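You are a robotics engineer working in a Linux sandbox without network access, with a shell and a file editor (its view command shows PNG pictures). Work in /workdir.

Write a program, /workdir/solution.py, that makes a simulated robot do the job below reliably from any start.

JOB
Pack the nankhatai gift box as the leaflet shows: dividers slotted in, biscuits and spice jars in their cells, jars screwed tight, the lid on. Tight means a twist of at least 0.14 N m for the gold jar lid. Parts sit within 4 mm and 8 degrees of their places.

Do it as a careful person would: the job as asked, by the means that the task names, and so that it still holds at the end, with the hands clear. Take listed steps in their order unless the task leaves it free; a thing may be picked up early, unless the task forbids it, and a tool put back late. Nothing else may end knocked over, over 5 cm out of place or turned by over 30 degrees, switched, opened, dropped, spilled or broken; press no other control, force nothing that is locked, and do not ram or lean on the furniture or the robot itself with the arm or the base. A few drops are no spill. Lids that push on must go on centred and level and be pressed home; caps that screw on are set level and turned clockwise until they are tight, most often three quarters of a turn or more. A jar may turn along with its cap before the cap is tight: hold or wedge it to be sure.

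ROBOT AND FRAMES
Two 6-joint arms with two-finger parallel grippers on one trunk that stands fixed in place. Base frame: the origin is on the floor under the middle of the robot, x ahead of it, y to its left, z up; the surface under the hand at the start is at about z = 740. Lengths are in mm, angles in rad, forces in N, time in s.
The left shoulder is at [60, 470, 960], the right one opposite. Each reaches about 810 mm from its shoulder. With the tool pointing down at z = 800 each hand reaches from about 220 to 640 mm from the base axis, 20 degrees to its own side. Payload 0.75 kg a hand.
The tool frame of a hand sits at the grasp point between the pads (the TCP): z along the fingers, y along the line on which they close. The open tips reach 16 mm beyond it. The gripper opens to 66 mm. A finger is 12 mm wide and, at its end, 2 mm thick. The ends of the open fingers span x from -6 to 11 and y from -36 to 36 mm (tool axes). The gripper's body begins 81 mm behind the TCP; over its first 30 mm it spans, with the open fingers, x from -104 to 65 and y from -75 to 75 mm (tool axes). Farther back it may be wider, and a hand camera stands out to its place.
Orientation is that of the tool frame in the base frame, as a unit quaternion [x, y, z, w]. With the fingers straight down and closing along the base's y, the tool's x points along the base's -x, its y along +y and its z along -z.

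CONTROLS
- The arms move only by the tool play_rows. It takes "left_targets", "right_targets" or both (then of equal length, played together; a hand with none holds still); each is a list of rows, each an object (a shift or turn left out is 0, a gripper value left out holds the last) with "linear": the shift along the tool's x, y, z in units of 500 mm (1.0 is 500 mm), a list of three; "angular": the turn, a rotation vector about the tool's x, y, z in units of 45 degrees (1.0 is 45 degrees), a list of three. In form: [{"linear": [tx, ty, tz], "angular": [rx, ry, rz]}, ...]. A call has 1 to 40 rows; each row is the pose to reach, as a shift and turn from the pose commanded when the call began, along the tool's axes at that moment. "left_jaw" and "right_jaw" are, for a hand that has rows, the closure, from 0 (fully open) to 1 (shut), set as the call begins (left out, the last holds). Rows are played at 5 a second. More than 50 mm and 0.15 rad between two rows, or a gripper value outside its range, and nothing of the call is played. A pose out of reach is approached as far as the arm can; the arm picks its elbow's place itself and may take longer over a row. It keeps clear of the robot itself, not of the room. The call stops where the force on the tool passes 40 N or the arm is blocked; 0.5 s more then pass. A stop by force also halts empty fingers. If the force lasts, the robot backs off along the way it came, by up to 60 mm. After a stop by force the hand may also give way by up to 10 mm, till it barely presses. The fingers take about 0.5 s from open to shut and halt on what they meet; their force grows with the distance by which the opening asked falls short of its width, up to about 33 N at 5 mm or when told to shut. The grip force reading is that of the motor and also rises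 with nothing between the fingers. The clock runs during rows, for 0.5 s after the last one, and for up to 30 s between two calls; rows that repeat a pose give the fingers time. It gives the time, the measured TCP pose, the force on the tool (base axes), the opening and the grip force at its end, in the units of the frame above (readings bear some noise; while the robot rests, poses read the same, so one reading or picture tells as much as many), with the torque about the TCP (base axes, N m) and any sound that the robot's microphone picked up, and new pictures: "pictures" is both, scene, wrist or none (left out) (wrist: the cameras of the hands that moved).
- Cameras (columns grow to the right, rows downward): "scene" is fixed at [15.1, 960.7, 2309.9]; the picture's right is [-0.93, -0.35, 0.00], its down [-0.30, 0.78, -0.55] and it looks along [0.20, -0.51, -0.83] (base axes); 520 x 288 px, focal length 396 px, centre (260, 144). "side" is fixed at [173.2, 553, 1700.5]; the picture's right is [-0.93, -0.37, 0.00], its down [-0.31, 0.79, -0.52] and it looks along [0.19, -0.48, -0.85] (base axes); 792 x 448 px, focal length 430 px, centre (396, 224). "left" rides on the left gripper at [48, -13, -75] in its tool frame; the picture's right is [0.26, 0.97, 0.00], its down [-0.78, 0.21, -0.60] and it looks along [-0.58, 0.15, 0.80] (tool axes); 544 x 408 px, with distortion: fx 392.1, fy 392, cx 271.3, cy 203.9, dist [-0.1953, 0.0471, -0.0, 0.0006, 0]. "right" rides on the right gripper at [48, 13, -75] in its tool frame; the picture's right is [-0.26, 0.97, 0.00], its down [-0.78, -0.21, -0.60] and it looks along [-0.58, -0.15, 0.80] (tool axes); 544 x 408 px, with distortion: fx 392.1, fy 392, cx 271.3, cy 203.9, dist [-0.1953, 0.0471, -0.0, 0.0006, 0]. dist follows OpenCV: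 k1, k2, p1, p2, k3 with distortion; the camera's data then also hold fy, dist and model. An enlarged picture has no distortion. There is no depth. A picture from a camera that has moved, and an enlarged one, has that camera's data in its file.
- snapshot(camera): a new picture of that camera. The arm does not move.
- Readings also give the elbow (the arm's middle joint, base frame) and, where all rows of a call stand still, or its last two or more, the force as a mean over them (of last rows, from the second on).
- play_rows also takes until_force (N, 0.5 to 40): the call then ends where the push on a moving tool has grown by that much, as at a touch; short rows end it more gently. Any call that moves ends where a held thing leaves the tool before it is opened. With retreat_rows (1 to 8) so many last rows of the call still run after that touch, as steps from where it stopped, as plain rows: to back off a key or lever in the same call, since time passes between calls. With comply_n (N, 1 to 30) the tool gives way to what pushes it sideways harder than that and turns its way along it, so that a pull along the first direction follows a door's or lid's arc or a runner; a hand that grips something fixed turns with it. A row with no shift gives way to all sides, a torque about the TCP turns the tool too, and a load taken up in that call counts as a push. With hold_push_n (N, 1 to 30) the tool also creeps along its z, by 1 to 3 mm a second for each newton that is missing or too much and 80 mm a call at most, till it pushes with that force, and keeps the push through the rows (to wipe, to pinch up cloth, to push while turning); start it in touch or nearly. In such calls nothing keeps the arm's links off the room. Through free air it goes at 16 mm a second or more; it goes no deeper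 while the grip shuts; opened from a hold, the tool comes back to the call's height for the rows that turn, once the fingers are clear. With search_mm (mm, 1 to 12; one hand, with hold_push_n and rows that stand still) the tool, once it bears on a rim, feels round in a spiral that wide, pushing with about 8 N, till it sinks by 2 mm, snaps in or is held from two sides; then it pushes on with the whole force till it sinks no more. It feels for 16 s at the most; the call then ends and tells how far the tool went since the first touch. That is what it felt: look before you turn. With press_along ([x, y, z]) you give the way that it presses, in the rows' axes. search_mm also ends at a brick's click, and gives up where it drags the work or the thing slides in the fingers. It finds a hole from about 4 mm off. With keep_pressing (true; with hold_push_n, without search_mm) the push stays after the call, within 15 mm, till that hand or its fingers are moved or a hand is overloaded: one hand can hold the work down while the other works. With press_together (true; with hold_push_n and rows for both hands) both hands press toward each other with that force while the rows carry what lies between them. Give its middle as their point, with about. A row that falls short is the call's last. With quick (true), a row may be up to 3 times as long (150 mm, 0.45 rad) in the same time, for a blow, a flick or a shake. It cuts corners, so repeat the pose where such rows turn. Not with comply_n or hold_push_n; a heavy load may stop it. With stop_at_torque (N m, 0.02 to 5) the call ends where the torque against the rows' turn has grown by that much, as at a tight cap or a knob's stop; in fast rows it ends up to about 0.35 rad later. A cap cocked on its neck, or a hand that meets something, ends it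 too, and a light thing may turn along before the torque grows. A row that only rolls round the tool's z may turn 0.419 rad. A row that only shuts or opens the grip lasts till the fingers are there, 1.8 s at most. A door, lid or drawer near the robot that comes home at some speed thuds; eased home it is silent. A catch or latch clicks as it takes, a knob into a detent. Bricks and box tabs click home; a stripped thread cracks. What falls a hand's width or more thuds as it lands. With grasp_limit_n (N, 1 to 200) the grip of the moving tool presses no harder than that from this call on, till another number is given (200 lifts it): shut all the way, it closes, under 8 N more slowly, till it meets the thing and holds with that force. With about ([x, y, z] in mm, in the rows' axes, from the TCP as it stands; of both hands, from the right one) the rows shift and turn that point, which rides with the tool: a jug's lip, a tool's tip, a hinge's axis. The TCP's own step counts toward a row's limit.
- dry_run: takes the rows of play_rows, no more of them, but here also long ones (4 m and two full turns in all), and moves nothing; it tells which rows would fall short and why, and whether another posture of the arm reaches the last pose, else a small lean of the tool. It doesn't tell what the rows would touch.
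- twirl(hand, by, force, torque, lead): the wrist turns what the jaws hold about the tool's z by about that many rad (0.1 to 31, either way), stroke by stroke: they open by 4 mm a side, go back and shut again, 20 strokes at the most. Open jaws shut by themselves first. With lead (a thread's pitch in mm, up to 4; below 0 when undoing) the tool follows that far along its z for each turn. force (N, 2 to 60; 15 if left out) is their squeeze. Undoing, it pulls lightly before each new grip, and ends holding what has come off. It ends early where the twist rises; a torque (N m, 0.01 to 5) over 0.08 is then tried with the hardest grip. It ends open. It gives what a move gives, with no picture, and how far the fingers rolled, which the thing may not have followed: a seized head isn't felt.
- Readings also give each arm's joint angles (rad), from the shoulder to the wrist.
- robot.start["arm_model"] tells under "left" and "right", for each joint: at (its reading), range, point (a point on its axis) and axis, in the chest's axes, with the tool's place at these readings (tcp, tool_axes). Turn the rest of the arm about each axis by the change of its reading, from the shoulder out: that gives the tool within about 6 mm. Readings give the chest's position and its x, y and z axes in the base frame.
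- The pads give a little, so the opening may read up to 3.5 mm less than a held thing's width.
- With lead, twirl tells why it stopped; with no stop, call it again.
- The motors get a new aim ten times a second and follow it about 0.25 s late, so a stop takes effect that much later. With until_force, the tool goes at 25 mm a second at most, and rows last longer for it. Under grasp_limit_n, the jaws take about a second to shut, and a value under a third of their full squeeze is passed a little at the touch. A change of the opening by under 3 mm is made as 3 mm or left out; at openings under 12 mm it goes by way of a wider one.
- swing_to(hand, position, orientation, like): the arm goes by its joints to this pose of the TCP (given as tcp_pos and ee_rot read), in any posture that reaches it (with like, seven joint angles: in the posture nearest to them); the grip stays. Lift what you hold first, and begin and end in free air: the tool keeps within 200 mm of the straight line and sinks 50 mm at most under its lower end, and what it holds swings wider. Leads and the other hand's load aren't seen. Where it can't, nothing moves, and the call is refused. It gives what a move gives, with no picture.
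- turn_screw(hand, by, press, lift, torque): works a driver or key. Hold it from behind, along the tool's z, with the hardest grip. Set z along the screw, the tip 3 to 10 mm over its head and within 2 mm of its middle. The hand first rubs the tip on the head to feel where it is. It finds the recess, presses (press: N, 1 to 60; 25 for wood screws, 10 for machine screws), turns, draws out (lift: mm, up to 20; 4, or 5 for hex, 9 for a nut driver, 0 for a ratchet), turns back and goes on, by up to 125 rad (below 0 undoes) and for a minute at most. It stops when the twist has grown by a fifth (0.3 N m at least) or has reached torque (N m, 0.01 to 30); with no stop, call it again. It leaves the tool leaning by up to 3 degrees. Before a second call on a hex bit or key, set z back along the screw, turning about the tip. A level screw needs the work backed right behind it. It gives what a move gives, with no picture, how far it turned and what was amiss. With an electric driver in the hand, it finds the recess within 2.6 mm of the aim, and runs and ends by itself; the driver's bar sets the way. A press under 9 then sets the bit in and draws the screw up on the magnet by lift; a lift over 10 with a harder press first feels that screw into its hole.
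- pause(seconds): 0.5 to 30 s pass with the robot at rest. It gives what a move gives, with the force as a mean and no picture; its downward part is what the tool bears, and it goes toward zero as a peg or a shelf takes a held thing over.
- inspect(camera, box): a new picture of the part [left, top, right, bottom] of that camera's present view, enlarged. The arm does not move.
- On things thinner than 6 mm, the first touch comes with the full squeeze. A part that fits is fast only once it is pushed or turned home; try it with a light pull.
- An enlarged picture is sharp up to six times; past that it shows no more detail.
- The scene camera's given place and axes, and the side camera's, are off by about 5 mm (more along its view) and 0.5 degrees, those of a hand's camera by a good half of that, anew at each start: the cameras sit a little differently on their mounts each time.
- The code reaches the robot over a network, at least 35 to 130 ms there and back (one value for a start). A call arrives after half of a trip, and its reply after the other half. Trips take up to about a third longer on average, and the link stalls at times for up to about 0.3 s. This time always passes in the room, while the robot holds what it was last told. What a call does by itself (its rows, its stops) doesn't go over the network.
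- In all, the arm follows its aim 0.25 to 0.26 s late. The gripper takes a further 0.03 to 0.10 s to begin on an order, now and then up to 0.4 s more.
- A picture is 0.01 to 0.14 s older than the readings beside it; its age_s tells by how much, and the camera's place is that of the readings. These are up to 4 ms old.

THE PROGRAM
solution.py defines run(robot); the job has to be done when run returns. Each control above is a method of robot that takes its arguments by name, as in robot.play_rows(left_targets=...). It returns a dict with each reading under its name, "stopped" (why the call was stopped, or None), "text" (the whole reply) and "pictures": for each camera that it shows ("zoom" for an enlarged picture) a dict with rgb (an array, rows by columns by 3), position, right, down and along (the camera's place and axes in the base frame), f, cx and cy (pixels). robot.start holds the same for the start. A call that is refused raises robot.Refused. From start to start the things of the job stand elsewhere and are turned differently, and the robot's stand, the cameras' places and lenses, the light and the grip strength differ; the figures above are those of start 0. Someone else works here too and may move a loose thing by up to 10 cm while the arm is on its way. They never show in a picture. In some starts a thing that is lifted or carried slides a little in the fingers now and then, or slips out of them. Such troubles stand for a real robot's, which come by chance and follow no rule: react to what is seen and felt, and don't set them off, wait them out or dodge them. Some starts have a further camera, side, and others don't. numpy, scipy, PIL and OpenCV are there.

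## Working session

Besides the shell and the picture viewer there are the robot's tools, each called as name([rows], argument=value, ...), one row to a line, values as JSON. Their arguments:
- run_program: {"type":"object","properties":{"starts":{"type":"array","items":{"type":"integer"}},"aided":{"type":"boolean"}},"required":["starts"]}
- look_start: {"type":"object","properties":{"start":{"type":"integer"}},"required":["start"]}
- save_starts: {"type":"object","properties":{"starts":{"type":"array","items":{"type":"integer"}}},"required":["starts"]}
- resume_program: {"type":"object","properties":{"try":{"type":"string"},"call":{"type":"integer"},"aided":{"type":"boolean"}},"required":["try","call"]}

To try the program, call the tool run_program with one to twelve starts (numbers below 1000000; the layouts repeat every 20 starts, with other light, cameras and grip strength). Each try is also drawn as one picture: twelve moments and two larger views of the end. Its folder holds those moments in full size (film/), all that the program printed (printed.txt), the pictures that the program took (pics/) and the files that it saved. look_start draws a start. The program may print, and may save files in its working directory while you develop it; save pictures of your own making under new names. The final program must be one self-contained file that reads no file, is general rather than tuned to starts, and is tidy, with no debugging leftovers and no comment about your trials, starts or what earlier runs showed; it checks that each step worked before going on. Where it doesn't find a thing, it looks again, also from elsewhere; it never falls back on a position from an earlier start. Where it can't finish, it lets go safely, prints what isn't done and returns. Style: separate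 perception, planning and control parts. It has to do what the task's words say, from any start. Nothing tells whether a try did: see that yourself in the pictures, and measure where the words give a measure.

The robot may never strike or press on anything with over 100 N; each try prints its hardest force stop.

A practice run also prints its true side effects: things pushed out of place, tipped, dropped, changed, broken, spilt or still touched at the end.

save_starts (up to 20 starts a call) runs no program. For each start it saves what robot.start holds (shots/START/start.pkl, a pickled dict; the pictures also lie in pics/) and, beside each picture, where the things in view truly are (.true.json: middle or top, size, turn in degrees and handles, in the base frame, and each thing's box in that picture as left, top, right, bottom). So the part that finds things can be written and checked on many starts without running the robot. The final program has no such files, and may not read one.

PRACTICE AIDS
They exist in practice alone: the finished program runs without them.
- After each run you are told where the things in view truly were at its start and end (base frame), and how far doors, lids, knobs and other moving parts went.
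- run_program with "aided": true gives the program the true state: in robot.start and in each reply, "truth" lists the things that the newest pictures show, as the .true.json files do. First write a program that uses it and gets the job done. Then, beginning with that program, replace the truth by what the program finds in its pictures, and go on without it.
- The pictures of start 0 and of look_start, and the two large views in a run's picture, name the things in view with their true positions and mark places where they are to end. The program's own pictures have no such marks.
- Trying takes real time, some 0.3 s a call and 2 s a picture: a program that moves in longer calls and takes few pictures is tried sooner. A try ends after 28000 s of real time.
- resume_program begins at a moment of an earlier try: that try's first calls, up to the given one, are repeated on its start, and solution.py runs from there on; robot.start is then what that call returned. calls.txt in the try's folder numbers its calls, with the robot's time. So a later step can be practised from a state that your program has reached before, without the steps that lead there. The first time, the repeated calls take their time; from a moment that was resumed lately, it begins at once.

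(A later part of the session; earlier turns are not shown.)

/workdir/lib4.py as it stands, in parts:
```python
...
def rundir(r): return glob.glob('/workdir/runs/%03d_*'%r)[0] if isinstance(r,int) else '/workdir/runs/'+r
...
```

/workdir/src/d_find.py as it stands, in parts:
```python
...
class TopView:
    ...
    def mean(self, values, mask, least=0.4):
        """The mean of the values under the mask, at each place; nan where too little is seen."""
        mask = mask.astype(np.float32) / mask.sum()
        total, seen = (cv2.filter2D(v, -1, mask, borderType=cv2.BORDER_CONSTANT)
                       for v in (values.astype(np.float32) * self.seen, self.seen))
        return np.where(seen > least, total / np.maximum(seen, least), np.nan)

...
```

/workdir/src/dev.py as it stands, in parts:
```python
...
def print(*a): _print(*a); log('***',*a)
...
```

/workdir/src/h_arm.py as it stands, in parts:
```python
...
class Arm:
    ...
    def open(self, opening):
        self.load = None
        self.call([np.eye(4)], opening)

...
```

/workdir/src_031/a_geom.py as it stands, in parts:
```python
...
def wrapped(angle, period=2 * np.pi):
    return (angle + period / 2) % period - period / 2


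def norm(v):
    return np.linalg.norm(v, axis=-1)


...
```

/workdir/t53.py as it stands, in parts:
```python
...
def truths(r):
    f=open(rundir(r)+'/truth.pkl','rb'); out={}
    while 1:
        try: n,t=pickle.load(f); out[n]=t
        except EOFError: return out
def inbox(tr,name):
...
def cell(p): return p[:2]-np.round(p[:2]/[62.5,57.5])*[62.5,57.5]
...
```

```bash
cd /workdir; cat src/d_*.py src/e_*.py; cat lib4.py show.py lg.sh t53.py t54.py x3.sh; ls runs | tail -20
```

```text
# =============================================================================
# Perception: finding things on the table
# =============================================================================

WORK_AREA = np.array([[180.0, -680.0], [820.0, 680.0]])
UPRIGHT = [8, 8, 1.5, 0.003, 0.003, 0.15]
LEANING = [8, 8, 5, 0.2, 0.2, 0.2]


class TopView:
    """An area seen from straight above at one height, put together from pictures."""

    def __init__(self, pictures, height, area=WORK_AREA, step=2.0):
        self.step = step
        xs, ys = (np.arange(low, high, step) for low, high in area.T)
        self.points = np.stack(np.broadcast_arrays(xs[:, None], ys[None], height), -1)
        total, weights = np.zeros(self.points.shape, np.float32), np.zeros(self.points.shape[:2], np.float32)
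        for picture in pictures:
            pixels = picture.project(self.points)
            steepness = unit(picture.camera[:3, 3] - self.points)[..., 2]
            weight = (picture.shows(pixels) & (steepness > 0.45)) * steepness ** 5
            total += sample(picture.tones, pixels) * weight[..., None]
            weights += weight
        self.tones, self.seen = total / np.maximum(weights, 1e-6)[..., None], (weights > 0).astype(np.float32)

    def stencil(self, radius):
        """Offsets (x, y) of the cells of a square stencil."""
        line = np.arange(-(radius // self.step), radius // self.step + 1) * self.step
        return np.stack(np.broadcast_arrays(line[:, None], line[None]), -1)

    def mean(self, values, mask, least=0.4):
        """The mean of the values under the mask, at each place; nan where too little is seen."""
        mask = mask.astype(np.float32) / mask.sum()
        total, seen = (cv2.filter2D(v, -1, mask, borderType=cv2.BORDER_CONSTANT)
                       for v in (values.astype(np.float32) * self.seen, self.seen))
        return np.where(seen > least, total / np.maximum(seen, least), np.nan)

    def peaks(self, scores, yaws, least, apart):
        """Poses at the local maxima of the scores (one map for each yaw), the best first."""
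        scores = np.nan_to_num(scores, nan=-9)
        score = scores.max(0)
        top = ndimage.maximum_filter(score, int(2 * apart / self.step) + 1)
        cells = sorted(map(tuple, np.argwhere((score >= top) & (score > least))), key=lambda cell: -score[cell])
        return [flat_pose(*self.points[cell], yaws[scores[:, cell[0], cell[1]].argmax()]) for cell in cells]

    def patches(self, mask, least):
        """The points of each patch of the mask with at least this area, the largest first."""
        labels, count = ndimage.label(ndimage.binary_opening(mask & (self.seen > 0), iterations=2))
        sizes = np.bincount(labels.ravel())[1:] * self.step ** 2
        return [self.points[labels == index + 1] for index in np.argsort(-sizes) if sizes[index] > least]


def area_around(point, radius):
    return point[:2] + np.array([[-radius], [radius]])


def disc_spots(view, colour):
    """Where a disc of this colour stands out."""
    like, away = colour.likeness(view.tones), norm(view.stencil(40))
    around = np.nan_to_num(view.mean(like, (away > 29) & (away < 39), 0.1))
    return view.peaks([view.mean(like, away < 18) - around], [0.0], 0.25, 30)


def bar_spots(view, colour, length):
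    """Where a thin bar of this colour stands out."""
    like, offsets, yaws, scores = colour.likeness(view.tones), view.stencil(110), np.arange(0, 180, 3) * DEG, []
    for yaw in yaws:
        along, across = np.moveaxis(abs(offsets @ rot_z(yaw)[:2, :2]), -1, 0)
        bar = (along < length / 2) & (across < 3)
        around = (along < length / 2 + 12) & (across < 22) & ((across > 14) | (along > length / 2))
        scores.append(view.mean(like, bar) - view.mean(like, around))
    return view.peaks(scores, yaws, 0.15, 12)


def frame_spots(view, values, outer, inner):
    """Where a rectangular frame stands out in these values."""
    offsets, yaws, scores = view.stencil(norm(outer + 30)), np.arange(0, 180, 6) * DEG, []
    for yaw in yaws:
        local = abs(offsets @ rot_z(yaw)[:2, :2])
        beyond, within = (local - outer).max(-1), (local - inner).max(-1)
        frame, inside, outside = (view.mean(values, mask) for mask in (
            (beyond < 0) & (within > 0), within < -18, (beyond > 15) & (beyond < 30)))
        scores.append(frame - np.maximum(inside, outside))
    return view.peaks(scores, yaws, 0.05, 40)[:3]


def best_fit(pictures, outline, guesses, spread, reaches, blocks=()):
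    fits = [fit_outline(pictures, outline, guess, spread, reaches, blocks) for guess in guesses]
    merits = [fit.merit / (1 + ((fit.pose - guess)[2, 3] / 25) ** 2) for fit, guess in zip(fits, guesses)]
    return fits[int(np.argmax(merits))] if fits else None


def search_box(picture, spread, like):
    """The box, wherever the picture shows it, facing about like this pose; or None."""
    view = TopView([picture], TABLE + BOX_RIM, step=2.5)
    guesses = [spot @ flat_pose(0, 0, -BOX_RIM, quarter) for quarter in (0, np.pi / 2)
               for spot in frame_spots(view, view.tones[..., 1], BOX_OUTER, BOX_INNER)]
    guesses = [facing_like(guess, like) for guess in guesses]
    fit = best_fit([picture], box_outline, guesses, spread, (16, 12, 8, 5, 3, 2))
    return fit if fit and fit.good(0.4, 60) else None


def floor_tones(picture, box):
    """The tones of the empty box's white floor."""
    pixels = picture.project(apply(box, grid(range(-60, 61, 10), range(-55, 56, 10), [BOX_FLOOR])))
    return sample(picture.tones, pixels[None])[0][picture.shows(pixels)]


def spots_of(kind, pictures, area=WORK_AREA):
    """Rough poses of the middles of things that may be of this kind."""
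    view = TopView(pictures, TABLE + 0.75 * MAT + kind.shape.middle, area)
    if kind.shape is LID:
        return frame_spots(view, kind.colour.likeness(view.tones), LID_HALF, LID_WINDOW)
    if kind.shape in DIVIDERS:
        return bar_spots(view, kind.colour, 2 * kind.shape.solids[0][0][0])
    return disc_spots(view, kind.colour)


def clearest(pictures, point, count):
    """The pictures that show the surroundings of this point best."""
    around = point + 22 * RADIAL[::4]
    worth = [picture.shows(picture.project(around)).mean() ** 3 * unit(picture.camera[:3, 3] - point)[2]
             for picture in pictures]
    return [pictures[index] for index in np.argsort(worth)[::-1][:count] if worth[index] > 0.05]


def fit_resting(pictures, shape, spot, supports, blocks):
    """The pose of a thing whose middle is near this spot. It stands at one of these heights, unless it plainly leans."""
    foot, reaches = pose(-shape.middle * EZ), (10, 6, 3, 2)
    if shape in DIVIDERS:
        guesses = [spot @ pose(across * EY) @ foot for across in (0, -2, 2, -4, 4, -6, 6, -9, 9, -12, 12)]
        return best_fit(pictures, shape.outline, guesses, UPRIGHT, reaches[1:], blocks)
    spots = [spot @ flat_pose(0, 0, 0, yaw * DEG) for yaw in {4: (0, 30, 60), 2: (0, 90)}.get(shape.turns, (0,))]
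    leans = [0 * EX] + ([] if shape is LID else list(0.28 * RADIAL[::8]))
    guesses = [nudged(at, np.r_[0, 0, 0, lean]) @ foot for at in spots for lean in leans]
    leaning = best_fit(pictures, shape.outline, guesses, LEANING, reaches, blocks)
    guesses = [flat_pose(*at[:2, 3], height, yaw_of(at))
               for at in spots + [leaning.pose @ inverse(foot)] for height in supports]
    upright = best_fit(pictures, shape.outline, guesses, UPRIGHT, reaches, blocks)
    return leaning if leaning.merit > (1.05 if len(supports) > 1 else 1.3) * upright.merit else upright


def block_around(points, height):
    """The smallest block on the table that holds these points."""
    centre, size, angle = cv2.minAreaRect(points[:, :2].astype(np.float32))
    return Block(flat_pose(*centre, TABLE + height / 2, angle * DEG), np.r_[np.add(size, 3), height] / 2)


def find_surroundings(pictures, box):
    """The table's edges (as half planes), and blocks for the mats and the leaflet."""
    view = TopView(pictures, TABLE + 3)
    wood = np.vstack(view.patches(TABLE_TOP.likeness(view.tones) > 0.3, 6000) + [box_blocks(box)[0].faces(300)])
    edges = ConvexHull(wood[:, :2]).equations
    beyond, free = beyond_table(edges, view.points), box_blocks(box)[0].aside(view.points) > 5
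    blocks = []
    for colour, height, overhang in ((MATS[0], MAT, 30), (MATS[1], MAT, 0), (PAPER, 300, -10)):
        patches = view.patches(free & (beyond < overhang) & (colour.likeness(view.tones) > 0.3), 1500)
        if patches:
            near = [patch for patch in patches if norm(patch.mean(0) - patches[0].mean(0)) < 250]
            blocks.append(block_around(np.vstack(near), height))
            free &= blocks[-1].aside(view.points) > 15
    return edges, blocks


def beyond_table(edges, points):
    return (points[..., :2] @ edges[:, :2].T + edges[:, 2]).max(-1)


# =============================================================================
# Perception: where a hand truly is
# =============================================================================

class HandModel:
    """Turns a hand's readings into its true pose and that of its camera.

    The errors are: an offset in each joint, a shift and turn of the whole arm, and a
    shift and turn of the camera on its mount. They are fitted to pictures of the box.
    """
    SPREAD = np.r_[np.array([1.2, 0.8, 0.8, 3, 1.2, 2.5]) * DEG, [4] * 3, [0.4 * DEG] * 3, [3] * 3, [0.3 * DEG] * 3]

    def __init__(self, kinematics, reading, shot):
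        self.kinematics = kinematics
        self.given_mount = inverse(reading) @ camera_reading(shot)
        self.pivot = pose((420, 0, TABLE))
        self.set_errors(np.zeros(len(self.SPREAD)))

    def set_errors(self, errors):
        self.errors = errors
        values = errors * self.SPREAD
        self.offsets = values[:6]
        self.base = nudged(self.pivot, values[6:12]) @ inverse(self.pivot)
        self.mount = nudged(self.given_mount, values[12:])

    def tool(self, joints):
        return self.base @ self.kinematics.forward(joints + self.offsets)

    def joints(self, tool):
        return self.kinematics.inverse(inverse(self.base) @ tool, least_bend=0.1) - self.offsets


def camera_reading(shot):
    return pose(shot["position"], orthonormal(np.stack([shot["right"], shot["down"], shot["along"]], 1)))


class Calibration:
    """Fits both hands' errors, and the box's place, to sightings of the box while it stands still."""
    FLOOR = np.diag(np.r_[[0.25] * 3, [0.07 * DEG] * 3] ** 2)
    SURPRISE = 70.0

    def __init__(self, models, box):
        self.models = models
        self.sightings = []
        self.cost = 0.0
        self.use(np.r_[np.zeros(len(models) * len(HandModel.SPREAD)), box[:2, 3], yaw_of(box) * 100])

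    def use(self, unknowns):
        self.unknowns = unknowns
        for model, errors in zip(self.models, np.split(unknowns[:-3], len(self.models))):
            model.set_errors(errors)
        self.box = flat_pose(*unknowns[-3:-1], TABLE, unknowns[-1] / 100)

    def residuals(self, unknowns):
        self.use(unknowns)
        misfit = np.array([whitening @ difference(model.tool(joints) @ model.mount @ seen, self.box)
                           for model, joints, seen, whitening in self.sightings])
        return np.r_[(misfit / (1 + (norm(misfit)[:, None] / 8) ** 2) ** 0.25).ravel(), unknowns[:-3]]

    def add(self, model, joints, picture, fit):
        """Takes in a sighting, unless it disagrees with those before it."""
        covariance = np.linalg.inv(fit.information + np.diag([1e-3] * 3 + [10] * 3)) * 2 + self.FLOOR
        whitening = np.linalg.cholesky(np.linalg.inv(covariance)).T
        self.sightings.append((model, joints, inverse(picture.camera) @ fit.pose, whitening))
        before = self.unknowns
        result = least_squares(self.residuals, before, x_scale="jac", max_nfev=12)
        agrees = 2 * result.cost - self.cost < self.SURPRISE
        if agrees:
            self.cost = 2 * result.cost
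        else:
            self.sightings.pop()
        self.use(result.x if agrees else before)
        return agrees
import pickle,cv2,numpy as np,glob,time,io,sys
exec(''.join(open(f'/workdir/src/{n}.py').read() for n in ('a_geom','b_vision','c_parts','d_find','e_calib','f_scene','g_plan','h_arm','i_job')))
from mont import mont
np.set_printoptions(precision=1,suppress=True,linewidth=200)
_l=open('/workdir/lib2.py').read(); exec(_l[_l.index('def ray'):_l.index('def log(')])
def fmt(d): return '['+' '.join('%.1f'%v for v in np.r_[d[:3],d[3:]/DEG])+']'
def loads(b):
    g=dict(globals()); g.update({'STEP%d'%i:s for i,s in enumerate(STEPS)}); g['robot']=None
    return type('U',(pickle.Unpickler,),{'persistent_load':lambda s,p:g[p]})(io.BytesIO(b)).load()
def rundir(r): return glob.glob('/workdir/runs/%03d_*'%r)[0] if isinstance(r,int) else '/workdir/runs/'+r
def raw(r):
    f=open(rundir(r)+'/pics.pkl','rb'); out={}
    while 1:
        try: v=pickle.load(f); out[v[0]]=v
        except EOFError: return out
def getpic(v):
    n,tag,side,q,cam,cast,tool,gap,st=v; q=dict(q); q['rgb']=cv2.imdecode(np.frombuffer(q['rgb'],np.uint8),1)
    p=Picture(q,cam,cast); p.n=n; p.tag=tag; p.side=side; p.tool=tool; p.gap=gap; p.scene,p.load=loads(st); return fingers(p)
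def overlay(p,k=1.5,things=True):
    sc=p.scene; im=draw(p,box_outline,sc.box if sc.box is not None else np.eye(4),k,col=(255,255,0))
    for t in sc.things if things else []:
        P=p.tool@inverse(p.load.hold) if p.load and p.load.thing is t else t.pose
        if (P[:3,3]-p.camera[:3,3])@p.camera[:3,2]>30: draw(p,t.shape.outline,P,k,im,(0,255,0))
    cv2.putText(im,str(p.n),(5,20),0,.7,(0,255,255),2); return im
def sheet(ims,cols,name='v/o.png'):
    h=max(i.shape[0] for i in ims); w=max(i.shape[1] for i in ims); rows=-(-len(ims)//cols); out=np.zeros((rows*h,cols*w,3),np.uint8)
    for i,m in enumerate(ims): out[i//cols*h:i//cols*h+m.shape[0],i%cols*w:i%cols*w+m.shape[1]]=m
    cv2.imwrite('/workdir/'+name,out)
from lib4 import *
r=sys.argv[1]; R=raw(int(r) if r.isdigit() else r); ns=[int(x) for x in sys.argv[2:]]
sheet([overlay(getpic(R[n]),1.5 if len(ns)<=4 else 1) for n in ns],2 if len(ns)<=4 else 3)
#!/bin/bash
# lg.sh run from to : compact log between two patterns
sed -n "/$2/,/$3/p" runs/$1/dev.txt | grep -v "in box.*moved \[ *-\?0\.[0-9]* *-\?0\.[0-9]* *\]  $" | grep -v " sight " | sed 's/^ *//; s/ gap [0-9.]*$//; s/the commanded pose.*//' | cut -c1-${4:-170}
from lib4 import *
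def truths(r):
    f=open(rundir(r)+'/truth.pkl','rb'); out={}
    while 1:
        try: n,t=pickle.load(f); out[n]=t
        except EOFError: return out
def inbox(tr,name):
    b=next((x for x in tr if x['name']=='gift box'),None)
    if b is None: return []
    B=flat_pose(*b['centre'][:2],TABLE,b['yaw']*DEG); out=[]
    for x in tr:
        if name in x['name']:
            p=apply(inverse(B),x['centre'])
            if abs(p[:2]).max()<100: out.append((p,wrapped(x['yaw']-b['yaw'],90),x['tilt']))
    return out
def cell(p): return p[:2]-np.round(p[:2]/[62.5,57.5])*[62.5,57.5]
if __name__=='__main__':
  for r in sys.argv[1:]:
    T=truths(r); R=raw(r); print('==',r); last=None
    for n,v in R.items():
        if v[1].endswith('check_box/find_box') and n in T:
            s=' '.join('%s%s%+d'%(k[0],np.round(cell(p)).astype(int).tolist(),y) for k in ('saffron','pistachio','clove') for p,y,t in inbox(T[n],k)).replace(' ','').replace('p',' p').replace('c',' c')
            if s!=last: print(n,v[1][:8],s)
            last=s
from lib4 import *
def cks(r):
    f=open(rundir(r)+'/ck.pkl','rb'); out={}
    while 1:
        try: n,p,b=pickle.load(f); out[n]=b
        except EOFError: return out
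class Log: pass
if __name__=='__main__':
  for r,c in (('035_start104',186),('035_start118',144)):
    P=loads(cks(r)[c]); sc=P.scene; m=P.models[0]
    for t in sc.loose(SHORT_DIVIDER):
        print(r,t.pose[:3,3])
        for lean in (0,4,8,12,16,20,24):
            DIVIDER_GRIP.leans=np.array([-lean,lean])*DEG
            o=take_option(m,sc,t)
            if not len(o.costs): print(lean,'-'); continue
            s=[]
            for k in np.argsort(o.costs)[:4]:
                T=t.pose@o.grasps[k]
                s.append('c%.1f e%.2f t%.0f o%.0f cl%.0f'%(o.costs[k]-lean/5,m.joints(T)[2],tilt_of(o.holds[k])/DEG,apply(o.holds[k],PAD)[0],clearances(T[None],hand_points(20),sc.obstacles(t)).min()))
            print(lean,' | '.join(s))
#!/bin/bash
./b.sh $1 $2; cat >> solution.py <<EOF

def _work(self):
    sc=self.scene
    def T(name): return next(t for t in D.last['truth'] if t['name']==name)
    step=STEPS[$3]
    jar=sc.packed_for(step.jar); arm=min(self.arms, key=lambda arm: twist_costs(arm.model, sc.box, step)); grip=TWIST_GRIP; robot=arm.robot; s=arm.side
    def row():
        b,j,c=T('gift box'),T('square '+jar.kind.name),T('gold jar lid'); a=arm
        log('q %.2f lag %.0f tq %.0f tw %.0f d'%(a.joints[5],(a.command[5]-a.joints[5])*1000,a.torque[2]*100,a.twist()*100),(a.tool[:3,3]-axis),'F',D.last[s+'_ft_force'][2],'g',a.gap,D.last[s+'_grip_force'],'| box',*map(int,b['centre'][:2]),int(b['yaw']),'jar',*map(int,j['centre']),int(j['yaw']),j['tilt'],'cap',int(c['centre'][2]),int(c['yaw']-j['yaw']))
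    above=(42+16)*EZ
    self.go(arm, wound_up(arm.model, apply(jar.pose, above + 25 * EZ)), grip.opening)
    sc.refit_box(arm.picture()); robot.snapshot(camera='scene')
    axis=apply(sc.box@step.jar.place,above); point=np.r_[jar.pose[:2,3],axis[2]]
    arm.move(wound_up(arm.model, point), step=6); arm.shut(grip); row()
    while arm.joints[5]<2.5:
        arm.press(wound_up(arm.model,axis),1.5,0.9); row()
    for P in (0,1.5,3,4.5,1.5,3):
        arm.relax(); arm.open(54); point=np.r_[arm.tool[:2,3],axis[2]]; arm.rise(8); log('PRESS',P)
        arm.follow([np.r_[arm.joints[:5], -ROLL_LIMIT]]); arm.move(wound_up(arm.model, point), step=6); arm.shut(grip); row()
        axis=point; y0=T('gift box')['yaw']; t=0; n=0
        while n<16 and abs(wrapped(T('gift box')['yaw']-y0,360))<4 and arm.tool[2,3]>axis[2]-6:
            arm.press(wound_up(arm.model,axis),P,0.2 if t<0.045 else 0.06); row(); t=arm.twist(); n+=1
    arm.relax(); arm.open(54); arm.rise(25)
Packer.work=_work
EOF
python3 -m py_compile solution.py
030_start66
030_start69
031_start80
031_start82
031_start83
031_start85
031_start86
032_start82
033_start82
034_start82
035_start103
035_start104
035_start107
035_start110
035_start111
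035_start115
035_start116
035_start118
036_start107
037_start107
```

```bash
cd /workdir; cat runs/037_start107/dev.txt | cut -c1-170 | head -120
```

```text
  p90 box 199/279 w0.66 [-0.6 -0.1 -0.1 0.4 -0.1 -0.3] 
     shut c327 40.8 [-0.0 0.2 -0.3 -0.0 -0.1 0.3]
q -2.85 lag 3 tq 1 tw -3 d [ 2.4 -0.6  1.8] F 4.4 g 40.8 20.8 | box 469 107 -98 jar 480 168 768 -6 0 cap 790 175
q -1.95 lag 3 tq 6 tw -0 d [ 1.9 -0.1  0.7] F 6.9 g 40.8 21.2 | box 469 107 -98 jar 480 168 768 -8 0 cap 790 126
q -1.06 lag 7 tq 12 tw 4 d [ 1.3  0.4 -0.1] F 9.4 g 40.8 21.2 | box 469 107 -98 jar 480 169 768 -9 0 cap 789 76
q -0.16 lag 8 tq 4 tw 0 d [ 0.5  1.3 -1.4] F 6.3 g 40.8 21.1 | box 469 107 -98 jar 479 169 768 -11 0 cap 789 27
q 0.74 lag 12 tq 5 tw 2 d [ 0.3  1.6 -2.4] F 7.0 g 40.8 21.0 | box 469 107 -98 jar 478 169 768 -15 0 cap 788 -20
q 1.64 lag 11 tq 7 tw 3 d [ 0.5  1.7 -2.9] F 8.7 g 40.8 21.0 | box 469 107 -98 jar 478 170 768 -17 0 cap 788 -70
q 2.54 lag 10 tq 2 tw 0 d [ 0.9  1.4 -3.3] F 5.8 g 40.8 21.7 | box 469 107 -98 jar 478 170 768 -19 0 cap 788 -120
PRESS 0
     shut c339 41.3 [-0.1 0.2 0.0 0.3 0.1 0.3]
q -2.86 lag 6 tq 0 tw -2 d [-0.7  3.7 -1.9] F 2.0 g 41.3 20.9 | box 469 107 -98 jar 479 170 768 -19 0 cap 788 -120
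q -2.67 lag 9 tq -1 tw -2 d [-0.1 -0.2 -2. ] F 5.3 g 41.3 21.2 | box 469 107 -98 jar 480 168 768 -20 0 cap 788 -130
q -2.46 lag 6 tq 6 tw 1 d [ 0.2 -0.7 -2.1] F 4.2 g 41.3 21.0 | box 469 107 -98 jar 479 168 768 -19 0 cap 788 -142
q -2.26 lag 7 tq 6 tw 1 d [ 0.5 -0.8 -2.3] F 5.1 g 41.3 21.2 | box 469 107 -98 jar 479 167 768 -19 0 cap 787 -154
q -2.07 lag 17 tq 5 tw 4 d [ 0.3 -0.5 -2.4] F 4.9 g 41.3 21.0 | box 469 107 -98 jar 479 168 768 -21 0 cap 787 197
q -1.87 lag 17 tq 8 tw 6 d [-0.1 -0.3 -2.8] F 6.3 g 41.3 20.7 | box 469 107 -98 jar 478 168 768 -28 0 cap 787 194
q -1.82 lag 21 tq 13 tw 10 d [-0.2 -0.3 -2.8] F 5.4 g 41.3 21.1 | box 469 107 -98 jar 478 168 768 -29 0 cap 787 191
q -1.76 lag 20 tq 12 tw 9 d [-0.1 -0.4 -2.9] F 5.9 g 41.3 21.0 | box 469 107 -98 jar 478 168 768 -29 0 cap 787 188
q -1.70 lag 24 tq 14 tw 11 d [-0.  -0.4 -3.1] F 4.8 g 41.3 21.3 | box 469 107 -98 jar 478 168 768 -30 0 cap 787 188
q -1.64 lag 22 tq 8 tw 7 d [ 0.1 -0.4 -3.3] F 2.7 g 41.0 20.8 | box 469 107 -98 jar 478 168 768 -29 0 cap 787 187
q -1.58 lag 23 tq 20 tw 14 d [ 0.2 -0.3 -3.4] F 3.1 g 40.8 19.9 | box 469 107 -98 jar 478 168 768 -29 0 cap 787 187
q -1.52 lag 22 tq 18 tw 12 d [ 0.4 -0.3 -3.6] F 5.0 g 40.5 20.0 | box 469 107 -98 jar 478 168 768 -30 0 cap 787 187
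q -1.46 lag 26 tq 17 tw 13 d [ 0.5 -0.3 -3.8] F 3.2 g 40.5 20.1 | box 469 107 -98 jar 478 168 768 -30 0 cap 787 185
q -1.41 lag 37 tq 29 tw 23 d [ 0.4 -0.2 -3.8] F 1.2 g 40.5 18.9 | box 469 107 -98 jar 478 168 768 -31 0 cap 787 183
q -1.35 lag 31 tq 25 tw 19 d [ 0.4 -0.2 -4.2] F 4.3 g 40.5 19.0 | box 469 107 -98 jar 478 168 768 -31 0 cap 787 180
q -1.29 lag 39 tq 25 tw 22 d [ 0.4  0.1 -4.2] F 6.4 g 40.5 19.2 | box 468 108 -98 jar 478 169 768 -32 0 cap 787 179
q -1.24 lag 40 tq 25 tw 22 d [ 0.3  0.3 -4.1] F 3.2 g 40.5 19.2 | box 468 108 -99 jar 477 169 768 -32 0 cap 787 176
PRESS 1.5
     shut c361 40.5 [-0.9 0.4 -1.4 -0.0 0.3 0.4]
q -2.86 lag 3 tq 5 tw -1 d [ 0.7 -0.4 -0.7] F 3.1 g 40.5 21.0 | box 467 109 -100 jar 478 171 768 -28 1 cap 787 176
q -2.69 lag 33 tq 34 tw 24 d [-0.6 -0.2 -1.1] F 5.6 g 40.5 20.9 | box 467 109 -100 jar 478 172 768 -33 0 cap 787 175
q -2.63 lag 33 tq 26 tw 20 d [-0.4 -0.8 -1.7] F 4.4 g 40.5 21.3 | box 466 110 -100 jar 478 173 768 -33 0 cap 787 175
q -2.55 lag 9 tq 12 tw 5 d [-0.7 -1.4 -2. ] F 3.1 g 40.0 20.2 | box 465 111 -100 jar 477 174 768 -32 0 cap 787 175
q -2.50 lag 26 tq 26 tw 18 d [-1.  -1.4 -2. ] F 4.9 g 40.0 19.5 | box 465 112 -101 jar 476 175 768 -32 0 cap 787 175
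q -2.45 lag 34 tq 29 tw 22 d [-0.9 -1.7 -2.1] F 6.5 g 40.0 19.4 | box 464 112 -101 jar 477 175 768 -34 0 cap 787 176
q -2.38 lag 18 tq 13 tw 9 d [-1.6 -2.2 -2.2] F 4.0 g 38.6 17.4 | box 464 114 -101 jar 476 177 768 -32 0 cap 787 176
q -2.29 lag -10 tq -6 tw -11 d [-3.1 -4.7 -3.1] F 6.2 g 27.8 19.1 | box 463 115 -101 jar 474 184 768 -9 0 cap 787 175
   !! 369 stopped in row 4 (left hand): the held thing left the tool; the commanded pose is now the measured one ['stopped in row 4 (left hand): the held thing left the t
*** Giving up: the left arm stopped: stopped in row 4 (left hand): the held thing left the tool; the commanded pose is now the measured one.
*** Not done: saffron jar screwed tight; pistachio jar screwed tight; clove jar screwed tight; cocoa biscuit in its place; rose biscuit in its place; cardamom biscuit in 
END calls 370 pics 90 t 678 real 142
```

```bash
cd /workdir; ./lg.sh 035_start111 "STEP 10" "END" 330 | grep -v "stops so far" | head -150
```

```text
STEP 10 saffron jar screwed tight call 352 t 597 real 878
p87 box 177/219 w0.72 [-0.0 -0.6 0.5 -0.0 0.1 0.2] 
p87 refit jar lid 46/57 [-0.5 0.9 0.4 0.1 0.0 -0.0] 
move c355 [0.8 -0.0 0.2 0.0 -0.3 0.3] e1.47 tilt 0
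shut c356 40.5 [-0.1 0.1 -0.2 0.1 0.2 -0.0]
stroke False [ 0.9 -0.3 -3.1] -2.6:-3(-0.2) -2.3:1(-0.4) -2.0:-2(-0.5) -1.7:4(-0.6) -1.4:0(-0.8) -1.1:-2(-0.9) -0.8:1(-1.0) -0.5:-0(-1.2) -0.2:2(-1.3) 0.1:-1(-1.7) 0.4:2(-2.0) 0.7:-2(-2.0) 1.0:0(-2.2) 1.3:-3(-2.3) 1.6:-2(-2.4) 1.9:-2(-2.6) 2.2:-1(-2.8) 2.5:-3(-2.9) 2.8:-2(-3.1)
move c380 [-0.7 1.9 -2.6 -0.0 0.3 0.1] e1.46 tilt 0
shut c381 40.5 [0.5 -0.5 0.7 -0.1 -0.1 -0.0]
stroke True [ 2.   0.9 -3.9] -2.6:5(-3.3) -2.5:6(-3.5) -2.4:3(-3.5) -2.1:8(-3.6) -2.1:21(-3.6) -2.0:19(-3.8) -1.9:20(-3.9) -1.9:29(-3.9)
move c394 [0.4 -0.4 -1.5 0.3 0.3 -0.1] e1.42 tilt 0
p88 box 409/559 w0.64 [-0.2 0.6 0.0 0.1 0.1 -0.2] 
p88 in box saffron jar 54/73 [2.1 -0.2 -0.0 0.0 -0.0 -1.7] moved [ 0.3 -1.6]  
STEP 12 clove jar screwed tight call 396 t 670 real 994
SLIDE left [457.2 107.3] -11 -> [340.  85.] 90 16
p89 box 408/564 w0.63 [-0.0 -0.5 0.3 0.0 0.2 0.2] 
move c400 [0.1 0.1 1.4 -0.0 0.1 -0.2] e1.74 tilt 0
shut c401 7.7 [0.6 -0.6 -0.7 -0.2 -0.2 0.0]
move c405 [-0.2 -0.5 -3.8 0.0 0.2 -0.3] e1.13 tilt 1
p90 box 390/567 w0.56 [0.3 0.4 -0.2 -0.1 -0.3 -0.5] 
p91 box 197/252 w0.76 [0.3 0.2 -0.1 -0.2 0.2 0.0] 
p91 refit jar lid 45/56 [0.1 -0.1 0.4 -0.0 0.1 0.0] 
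move c410 [-0.4 -0.2 1.0 0.1 0.2 0.0] e1.76 tilt 0
shut c411 40.1 [-0.0 0.1 -0.2 0.1 -0.0 0.3]
stroke False [ 1.  -0.1 -2.9] -2.6:3(0.4) -2.3:2(0.2) -2.0:5(0.3) -1.9:6(0.2) -1.8:3(0.2) -1.5:10(-0.0) -1.5:4(-0.0) -1.2:9(-0.3) -1.1:5(-0.3) -1.0:1(-0.4) -0.7:2(-0.5) -0.4:2(-0.7) -0.1:10(-0.8) -0.0:6(-0.9) 0.0:-3(-1.0) 0.3:-0(-1.1) 0.6:9(-1.2) 0.7:2(-1.4) 1.0:8(-1.5) 1.1:1(-1.6) 1.4:10(-1.7) 1.4:3(-1.8) 1.7:-3(-1.9) 2.0:9(-2.
move c443 [-0.0 0.8 -1.5 0.3 0.0 -0.1] e1.74 tilt 0
shut c444 40.6 [0.0 -0.2 0.0 -0.1 0.0 -0.4]
stroke True [ 0.3 -0.9 -3.3] -2.5:-2(-2.5) -2.3:9(-2.7) -2.2:2(-2.6) -1.9:22(-3.0) -1.8:15(-3.0) -1.8:27(-3.2) -1.7:24(-3.3)
move c456 [-1.2 -0.1 -0.6 -0.1 0.3 -0.0] e1.74 tilt 1
p92 box 385/578 w0.52 [-0.7 -1.2 -0.2 -0.1 -0.2 -0.2] 
p92 in box pistachio jar 59/81 [3.3 -1.2 0.0 -0.0 -0.0 -5.3] moved [0.2 0.2]  OFF
p93 box 317/453 w0.64 [0.6 0.5 -0.2 -0.0 -0.2 0.1] 
p93 in box pistachio jar 43/64 [3.1 -1.3 0.0 -0.0 -0.0 -7.4] moved [ 0.  -0.2]  OFF
p94 box 333/417 w0.72 [-0.1 -0.2 -0.1 -0.1 -0.2 -0.2] 
p94 in box pistachio jar 35/85 [3.4 -1.4 0.0 0.0 0.0 -6.2] moved [0.2 0.3] BAD OFF
*** The pistachio jar isn't in its place.
STEP 5 pistachio jar in its place call 462 t 780 real 1171
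locate left pistachio jar [347.2  90.7 746.3]
p95 resting 53/65 [0.4 -0.1 -2.1 0.0 -0.0 2.1] z 744.3
p96 refit pistachio jar 63/79 [-1.2 -0.6 1.0 -0.9 0.3 -2.0] 
move c467 [0.3 -1.5 3.7 -0.2 -0.2 -0.0] e1.50 tilt 1
move c468 [-0.8 0.2 0.2 -0.1 -0.2 0.0] e1.52 tilt 1
shut c469 40.3 [0.1 0.1 -0.2 0.0 -0.0 0.0]
move c470 [-1.5 1.5 -5.0 0.4 0.4 -0.3] e1.51 tilt 1
p97 held 57/75 59/76 52/76 58/75 [-0.0 0.2 -0.3 -0.0 -0.0 -0.0] 
p97 box 277/326 w0.81 [-0.5 0.2 0.2 -0.0 -0.0 0.2] 
move c473 [1.0 -0.9 0.6 -0.3 -0.3 -0.1] e1.49 tilt 0
move c474 [-0.8 1.4 -1.8 0.5 0.2 -0.1] e1.49 tilt 0
move c475 [0.3 -0.3 -1.0 0.0 -0.0 -0.1] e1.48 tilt 0
move c476 [1.2 -1.4 3.5 -0.4 -0.3 0.1] e1.49 tilt 0
move c477 [1.2 -1.8 2.9 -0.2 -0.3 0.3] e1.49 tilt 0
press 1.5 [0.4 -0.7 1.8 -0.1 -0.1 0.3] [0.6, 1.1, 1.0]
press 1.5 [0.3 -0.3 1.0 -0.1 0.0 0.3] [-0.8, 1.4, 0.2]
lower 1.0 [0.2 -0.3 1.0 -0.1 0.0 0.3]
p98 box 389/576 w0.55 [0.2 0.1 -0.2 -0.0 -0.3 0.0] 
STEP 13 cocoa biscuit in its place call 484 t 806 real 1199
locate right cocoa biscuit [391.3 -73.  746.8]
p99 resting 76/96 [0.4 -0.3 0.8 0.0 0.0 0.0] z 747.6
p100 refit cocoa biscuit 71/96 [-0.5 -0.3 0.9 0.0 -0.1 -0.0] 
move c490 [0.5 0.4 1.0 -0.1 -0.2 -0.2] e0.99 tilt 12
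move c491 [0.2 0.6 0.2 -0.0 -0.1 -0.1] e1.00 tilt 12
shut c492 47.4 [-2.1 -0.8 -3.5 -0.3 0.5 -0.1]
move c493 [-1.6 -1.7 -5.6 -0.3 0.7 0.2] e0.99 tilt 12
p101 held 38/59 39/60 39/60 42/67 [-0.5 -0.4 -0.1 -0.0 0.0 -0.0] 
p101 box 112/116 w0.81 [-0.0 -0.1 0.4 0.0 -0.3 -0.1] 
move c496 [-1.1 -0.4 -1.5 0.3 0.1 0.2] e1.21 tilt 13
move c497 [0.3 -1.0 -0.9 -0.4 -0.1 -0.0] e1.19 tilt 13
move c498 [-0.1 -0.0 -0.8 -0.1 0.1 -0.1] e1.19 tilt 13
move c499 [0.2 2.9 3.6 0.6 0.0 0.2] e1.19 tilt 13
move c500 [1.4 2.7 2.5 0.5 -0.3 0.3] e1.19 tilt 13
lower 5.0 [1.5 2.9 5.0 0.5 -0.3 0.3]
p102 box 426/525 w0.76 [0.9 2.0 0.0 0.1 -0.2 -0.3] 
p102 in box saffron jar 60/83 [0.3 -1.1 -0.0 0.0 0.0 -2.5] moved [ 0.9 -1.6]  
p102 in box cocoa biscuit 66/96 [1.9 -2.5 -0.0 0.0 -0.0 0.3] moved [ 0.2 -2.9]  
STEP 17 rose biscuit in its place call 505 t 846 real 1239
SLIDE left [346.4  89.9] 89 -> [330.  80.] 0 19
p103 box 373/555 w0.55 [-0.1 -0.1 0.0 -0.0 -0.2 0.0] 
move c510 [-0.1 -0.8 -1.6 0.3 0.0 0.2] e2.00 tilt 0
shut c511 7.7 [-0.1 0.4 -1.4 -0.2 -0.2 0.0]
move c515 [-0.4 1.6 -0.5 -0.3 -0.2 0.1] e1.39 tilt 1
p104 box 376/528 w0.67 [-0.7 -1.2 0.2 -0.0 0.0 0.6] 
p104 in box saffron jar 50/67 [1.5 -0.5 -0.0 0.0 0.0 -2.3] moved [1.2 0.6]  
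p104 in box cocoa biscuit 64/96 [2.1 -3.2 -0.0 0.0 -0.0 0.3] moved [ 0.2 -0.7]  OFF
p105 box 335/420 w0.75 [0.6 -0.0 -0.2 -0.2 -0.1 -0.1] 
p105 in box cocoa biscuit 62/96 [1.6 -2.9 -0.0 0.0 0.0 0.3] moved [-0.5  0.2]  OFF
p106 box 337/450 w0.67 [0.2 -0.2 -0.8 -0.2 -0.0 -0.0] 
p106 in box cocoa biscuit 42/86 [1.7 -2.8 -0.0 0.0 -0.0 0.3] moved [0.2 0.1]  OFF
*** The cocoa biscuit isn't in its place.
p106 in box clove jar 70/97 [-3.3 1.2 -0.0 0.0 0.0 2.4] moved [-1.   0.2]  OFF
p107 box 268/327 w0.76 [0.2 0.4 0.1 0.1 0.1 0.0] 
locate right rose biscuit [ 500.7 -339.7  740.6]
p108 resting 92/96 [-0.2 -0.5 0.7 -0.0 -0.0 -0.3] z 741.3
p109 refit rose biscuit 63/90 [-0.1 0.2 0.1 -0.1 -0.1 0.0] 
move c529 [0.1 -1.0 1.5 -0.1 0.0 -0.2] e1.47 tilt 6
move c530 [-0.3 -0.3 -0.3 -0.2 0.0 -0.1] e1.48 tilt 6
shut c531 47.4 [-1.4 0.1 -1.3 0.1 0.2 -0.0]
move c532 [-2.0 0.8 -2.6 0.3 0.5 0.0] e1.48 tilt 6
p110 held 40/52 43/55 43/55 43/56 [0.5 -0.3 0.1 -0.0 -0.0 -0.0] 
p110 box 111/127 w0.75 [-1.4 -0.6 -0.6 0.1 -0.0 0.1] 
move c535 [1.6 -1.8 -2.5 -0.3 0.0 -0.4] e0.95 tilt 6
move c536 [1.2 -2.1 -2.5 -0.5 0.3 -0.1] e0.95 tilt 6
move c537 [-1.6 1.4 1.1 0.3 -0.1 0.3] e0.96 tilt 6
move c538 [0.9 1.7 3.0 0.5 -0.2 -0.3] e0.96 tilt 6
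move c539 [1.1 1.9 3.0 0.4 -0.2 -0.3] e0.96 tilt 6
lower 5.5 [1.2 2.2 5.5 0.4 -0.2 -0.3]
p111 box 396/509 w0.70 [2.3 1.8 -0.3 0.1 -0.2 0.3] 
p111 in box rose biscuit 62/96 [1.2 3.3 -0.0 0.0 -0.0 -0.2] moved [-0.6 -0. ]  OFF
p112 box 337/411 w0.78 [-0.2 -0.2 0.3 0.1 -0.2 -0.0] 
p112 in box clove jar 71/89 [-2.9 0.1 -0.0 0.0 0.0 -2.9] moved [ 0.1 -1. ]  
STEP 16 cardamom biscuit in its place call 546 t 921 real 1316
locate right cardamom biscuit [ 321.7 -155.9  748.7]
p113 resting 86/96 [-0.2 -0.1 -0.2 0.0 -0.0 0.2] z 748.5
p114 refit cardamom biscuit 62/91 [0.3 0.2 0.9 0.1 -0.2 0.0] 
move c551 [1.1 -0.7 -0.7 -0.2 -0.1 0.0] e1.72 tilt 6
move c552 [0.8 -0.3 -0.2 -0.0 -0.0 -0.0] e1.73 tilt 6
shut c553 48.1 [-1.4 -0.9 -1.4 -0.1 0.3 -0.0]
move c554 [-1.9 -1.3 -2.2 -0.2 0.4 0.3] e1.73 tilt 6
p115 held 37/55 40/55 44/58 39/56 [0.1 -0.3 0.1 -0.0 -0.0 -0.0] 
p115 box 77/101 w0.64 [-0.6 0.3 -0.2 -0.0 -0.0 -0.1] 
move c557 [-0.0 0.9 0.1 0.4 0.1 -0.0] e1.29 tilt 6
move c558 [-0.2 -0.8 -1.0 -0.3 -0.0 -0.0] e1.29 tilt 6
move c559 [-0.8 -1.3 -0.6 -0.5 0.0 0.2] e1.29 tilt 6
lower 1.9 [-0.8 -1.5 1.9 -0.5 0.0 0.2]
p116 box 376/491 w0.70 [0.3 -0.9 -0.6 0.1 -0.1 0.1] 
STEP 13 cocoa biscuit in its place call 564 t 956 real 1351
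locate left cocoa biscuit [270.2 134.1 746.3]
p117 resting 65/96 [-0.1 -0.1 -2.5 0.0 0.0 -0.0] z 743.8
p118 refit cocoa biscuit 63/96 [-0.4 -0.4 2.0 -0.3 -0.1 0.0] 
move c570 [0.2 0.1 0.1 0.1 0.0 -0.1] e1.99 tilt 12
move c571 [-0.4 0.9 0.5 0.3 0.0 0.4] e2.00 tilt 12
shut c572 47.8 [-0.4 0.2 -0.9 0.1 -0.1 -0.4]
move c573 [-1.0 0.5 -1.4 -0.2 0.0 -0.3] e2.00 tilt 12
p119 held 39/63 38/62 35/61 36/61 [-0.0 0.1 0.0 0.0 0.0 0.0] 
p119 box 64/72 w0.63 [-0.2 -0.0 -0.9 0.1 0.0 0.1] 
move c576 [0.2 1.0 0.6 0.0 -0.4 0.0] e1.96 tilt 12
move c577 [-1.3 0.9 -2.2 0.4 0.4 -0.1] e1.95 tilt 12
move c578 [-1.2 0.1 -1.6 0.3 0.3 -0.2] e1.95 tilt 12
move c579 [1.4 -2.1 2.4 -0.4 -0.3 0.0] e1.95 tilt 12
move c580 [2.3 -2.3 3.4 -0.7 -0.8 -0.0] e1.96 tilt 12
lower 5.9 [2.8 -2.7 5.9 -0.7 -0.8 -0.0]
*** The cocoa biscuit has caught on something.
p120 held 39/63 40/63 40/60 39/58 [-0.1 0.1 -0.0 0.0 0.0 0.0] 
p120 box 60/67 w0.63 [0.1 0.3 -0.9 0.1 -0.0 0.0] 
move c585 [-1.0 -0.0 -0.6 0.1 -0.4 -0.1] e1.95 tilt 12
move c586 [-0.8 0.9 -2.0 0.0 0.3 -0.0] e1.95 tilt 12
move c587 [-0.3 0.3 -1.1 0.2 0.2 0.2] e1.95 tilt 12
move c588 [1.6 -1.3 2.4 -0.1 -0.2 -0.1] e1.95 tilt 12
move c589 [1.6 -0.8 2.3 -0.0 -0.3 -0.0] e1.95 tilt 12
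lower 4.8 [1.7 -0.8 4.8 -0.0 -0.3 -0.0]
p121 box 354/487 w0.69 [-0.7 -0.2 0.4 0.0 0.2 0.1] 
p121 in box rose biscuit 51/94 [1.4 1.6 0.0 0.0 -0.0 -0.2] moved [ 0.2 -1.4]  
```

```bash
cd /workdir; cat > t56.py <<'EOF'
from t53 import *
import re,collections
E=collections.defaultdict(list)
for r in sys.argv[1:]:
    T=truths(r)
    for l in open(rundir(r)+'/dev.txt'):
        m=re.match(r'\s*p(\d+) in box (\w+) (jar|biscuit) (\d+)/(\d+) \[(.*?)\] moved \[.*?\] (BAD)?',l)
        if not m or m[7] or int(m[1]) not in T: continue
        n=int(m[1]); d=np.array(m[6].split(),float); tr=T[n]
        c=[(cell(p),y,p) for p,y,t in inbox(tr,m[2])]
        if not c: continue
        b=next(x for x in tr if x['name']=='gift box')
        best=min([(norm(s*cc-d[:2]),s,cc,y) for cc,y,p in c for s in ((1,) if abs(wrapped(b['yaw']-yawb(r,n) ,360))<90 else (-1,))] if 0 else [(norm(s*cc-d[:2]),s,cc,y) for cc,y,p in c for s in (1,-1)],key=lambda v:v[0])
        E[r,m[3]].append([(s*min(c,key=lambda v:norm(s*v[0]-d[:2]))[0]-d[:2]).tolist()+[best[3]-d[5] if m[3]=='jar' else 0] for s in (1,-1)])
for k,v in E.items():
    v=np.array(v); s=np.argmin([(v[:,i,:2]**2).sum() for i in (0,1)]); v=v[:,s]
    print(k,len(v),'mean',v.mean(0),'sd',v.std(0),'max',abs(v).max(0))
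EOF
python3 t56.py 035_start111 035_start118 035_start110 035_start115 035_start116
```

```text
('035_start111', 'jar') 60 mean [-0.1  0.   0. ] sd [0.7 0.4 3.2] max [1.7 1.1 8.4]
('035_start111', 'biscuit') 38 mean [-0.1  0.   0. ] sd [0.6 0.8 0. ] max [1.8 1.9 0. ]
('035_start118', 'jar') 54 mean [ 0.2 -0.2 -1.8] sd [0.7 0.7 2.2] max [2.1 1.8 6.5]
('035_start118', 'biscuit') 31 mean [ 0.3 -0.3  0. ] sd [1.2 0.6 0. ] max [3.1 2.  0. ]
('035_start110', 'jar') 58 mean [0.  0.  0.4] sd [0.8 0.6 2.6] max [2.  1.4 6.7]
('035_start110', 'biscuit') 38 mean [ 0.1 -0.3  0. ] sd [0.6 0.9 0. ] max [1.6 2.1 0. ]
('035_start115', 'jar') 47 mean [-0.  -0.5 -0.6] sd [0.6 0.7 3.7] max [1.  2.2 8.8]
('035_start115', 'biscuit') 16 mean [0.2 0.2 0. ] sd [0.5 1.1 0. ] max [1.2 2.2 0. ]
('035_start116', 'jar') 40 mean [ 0.  -0.1 -1.9] sd [1.1 1.  4.5] max [ 5.1  3.9 19.2]
```

```bash
cd /workdir; for r in 035_start111 035_start118 035_start110 035_start115; do echo == $r; awk '/^STEP 1[3-8]/{on=1} /^STEP (19|[0-9] |1[0-2])/{on=0} on' runs/$r/dev.txt | grep -A0 -E "^STEP|lower|shut c" | sed 's/^ *//' | cut -c1-70 | awk '/^STEP/{printf "\n%s %s c%s: ",$2,$3,$9} /^shut/{printf "%s ",$0} /^lower/{printf "| %s ",$0}'; echo; done; ls runs/035_start111
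```

```text
== 035_start111

13 cocoa c484: shut c492 47.4 [-2.1 -0.8 -3.5 -0.3 0.5 -0.1] | lower 5.0 [1.5 2.9 5.0 0.5 -0.3 0.3] 
17 rose c505: shut c511 7.7 [-0.1 0.4 -1.4 -0.2 -0.2 0.0] shut c531 47.4 [-1.4 0.1 -1.3 0.1 0.2 -0.0] | lower 5.5 [1.2 2.2 5.5 0.4 -0.2 -0.3] 
16 cardamom c546: shut c553 48.1 [-1.4 -0.9 -1.4 -0.1 0.3 -0.0] | lower 1.9 [-0.8 -1.5 1.9 -0.5 0.0 0.2] 
13 cocoa c564: shut c572 47.8 [-0.4 0.2 -0.9 0.1 -0.1 -0.4] | lower 5.9 [2.8 -2.7 5.9 -0.7 -0.8 -0.0] | lower 4.8 [1.7 -0.8 4.8 -0.0 -0.3 -0.0] 
18 cocoa c620: shut c628 47.4 [-0.2 -0.2 -0.7 0.0 0.1 -0.4] | lower 6.8 [0.2 1.0 6.8 0.2 -0.2 0.3] | lower 1.9 [-1.2 -1.1 1.9 -0.3 0.3 0.2] 
14 rose c650: shut c658 47.3 [0.4 -1.1 -0.4 -0.2 -0.2 -0.5] | lower 1.9 [-1.6 -0.0 1.9 -0.1 0.1 -0.3] 
15 cardamom c669: shut c674 7.7 [0.0 0.1 -1.0 -0.3 -0.2 0.1] shut c691 47.3 [0.1 0.3 -1.7 0.1 0.0 -0.0] | lower 3.3 [1.4 2.0 3.3 0.4 -0.1 -0.2] 
== 035_start118

15 cardamom c480: shut c488 48.0 [-0.2 -0.9 -1.6 -0.1 -0.1 -0.2] | lower 2.6 [-0.6 -1.2 2.6 -0.3 0.3 -0.1] 
14 rose c499: shut c506 48.0 [0.6 0.8 -0.2 -0.0 -0.1 0.1] | lower 2.5 [-1.4 -0.4 2.5 -0.0 0.3 0.2] 
13 cocoa c517: shut c523 7.6 [-1.1 -0.4 0.0 -0.1 0.2 0.1] shut c537 47.6 [-0.7 0.4 -0.9 -0.0 0.1 -0.1] | lower 1.8 [-0.9 0.0 1.8 0.1 0.1 0.2] 
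16 cardamom c553: shut c560 47.6 [2.1 0.0 -0.3 0.1 -0.6 -0.1] | lower 5.3 [0.9 0.4 5.3 0.2 -0.3 -0.2] 
17 rose c580: shut c586 7.6 [-0.7 0.6 -2.2 -0.0 0.0 -0.2] shut c601 47.4 [0.0 -1.0 -3.4 -0.4 0.1 -0.1] | lower 3.1 [-0.8 -1.5 3.1 -0.4 -0.0 -0.3] 
18 cocoa c614: shut c621 47.8 [-0.7 -0.4 -2.4 0.0 -0.0 -0.3] | lower 2.2 [-0.8 2.2 2.2 0.2 -0.0 -0.2] 
== 035_start110

13 cocoa c500: shut c507 47.4 [0.7 -0.3 -1.6 -0.1 -0.3 -0.2] | lower 3.8 [-0.1 1.0 3.8 0.3 0.3 -0.2] 
16 cardamom c519: shut c526 48.0 [0.9 0.2 -0.6 -0.0 -0.2 0.2] | lower 4.2 [2.1 0.6 4.2 -0.1 -0.2 -0.4] 
14 rose c662: shut c669 47.7 [-1.0 -0.1 -1.2 -0.1 0.5 0.2] | lower 3.7 [0.4 -0.9 3.7 0.0 0.0 -0.1] 
18 cocoa c683: shut c690 47.7 [0.3 -0.0 0.0 -0.1 -0.1 0.5] | lower 6.2 [0.9 -1.2 6.2 -0.1 -0.1 0.0] | lower 2.3 [0.2 -1.1 2.3 -0.3 0.1 -0.3] 
17 rose c711: shut c718 47.7 [-0.3 -0.3 -1.0 -0.0 -0.0 -0.3] | lower 2.5 [1.2 -1.0 2.5 0.0 -0.3 -0.2] 
15 cardamom c733: shut c740 47.4 [-1.3 0.9 -1.8 -0.1 0.2 0.0] | lower 5.6 [-0.2 -0.2 5.6 -0.2 0.1 0.1] | lower 3.3 [0.1 -0.3 3.3 0.0 -0.1 0.4] 
== 035_start115

18 cocoa c496: shut c504 47.4 [-1.4 -0.7 -2.9 -0.2 0.3 0.0] | lower 3.9 [1.4 1.6 3.9 0.6 -0.3 -0.0] 
17 rose c520: shut c526 7.6 [0.8 -1.1 -0.1 -0.2 -0.1 0.0] shut c544 48.0 [-0.4 -1.3 -0.6 -0.2 0.0 -0.2] | lower 2.8 [-0.0 0.6 2.8 0.3 0.0 0.1] 
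13 cocoa c576: shut c584 47.3 [-0.1 -0.4 -1.0 -0.0 -0.0 -0.1] | lower 6.4 [1.6 0.7 6.4 0.3 -0.1 -0.3] | lower 0.8 [-1.2 -2.5 0.8 -0.8 0.3 -0.2] 
18 cocoa c610: 
18 cocoa c625: 
calls.txt
ck.pkl
dev.txt
film
film.png
pics
pics.pkl
printed.txt
solution.py
truth.pkl
```

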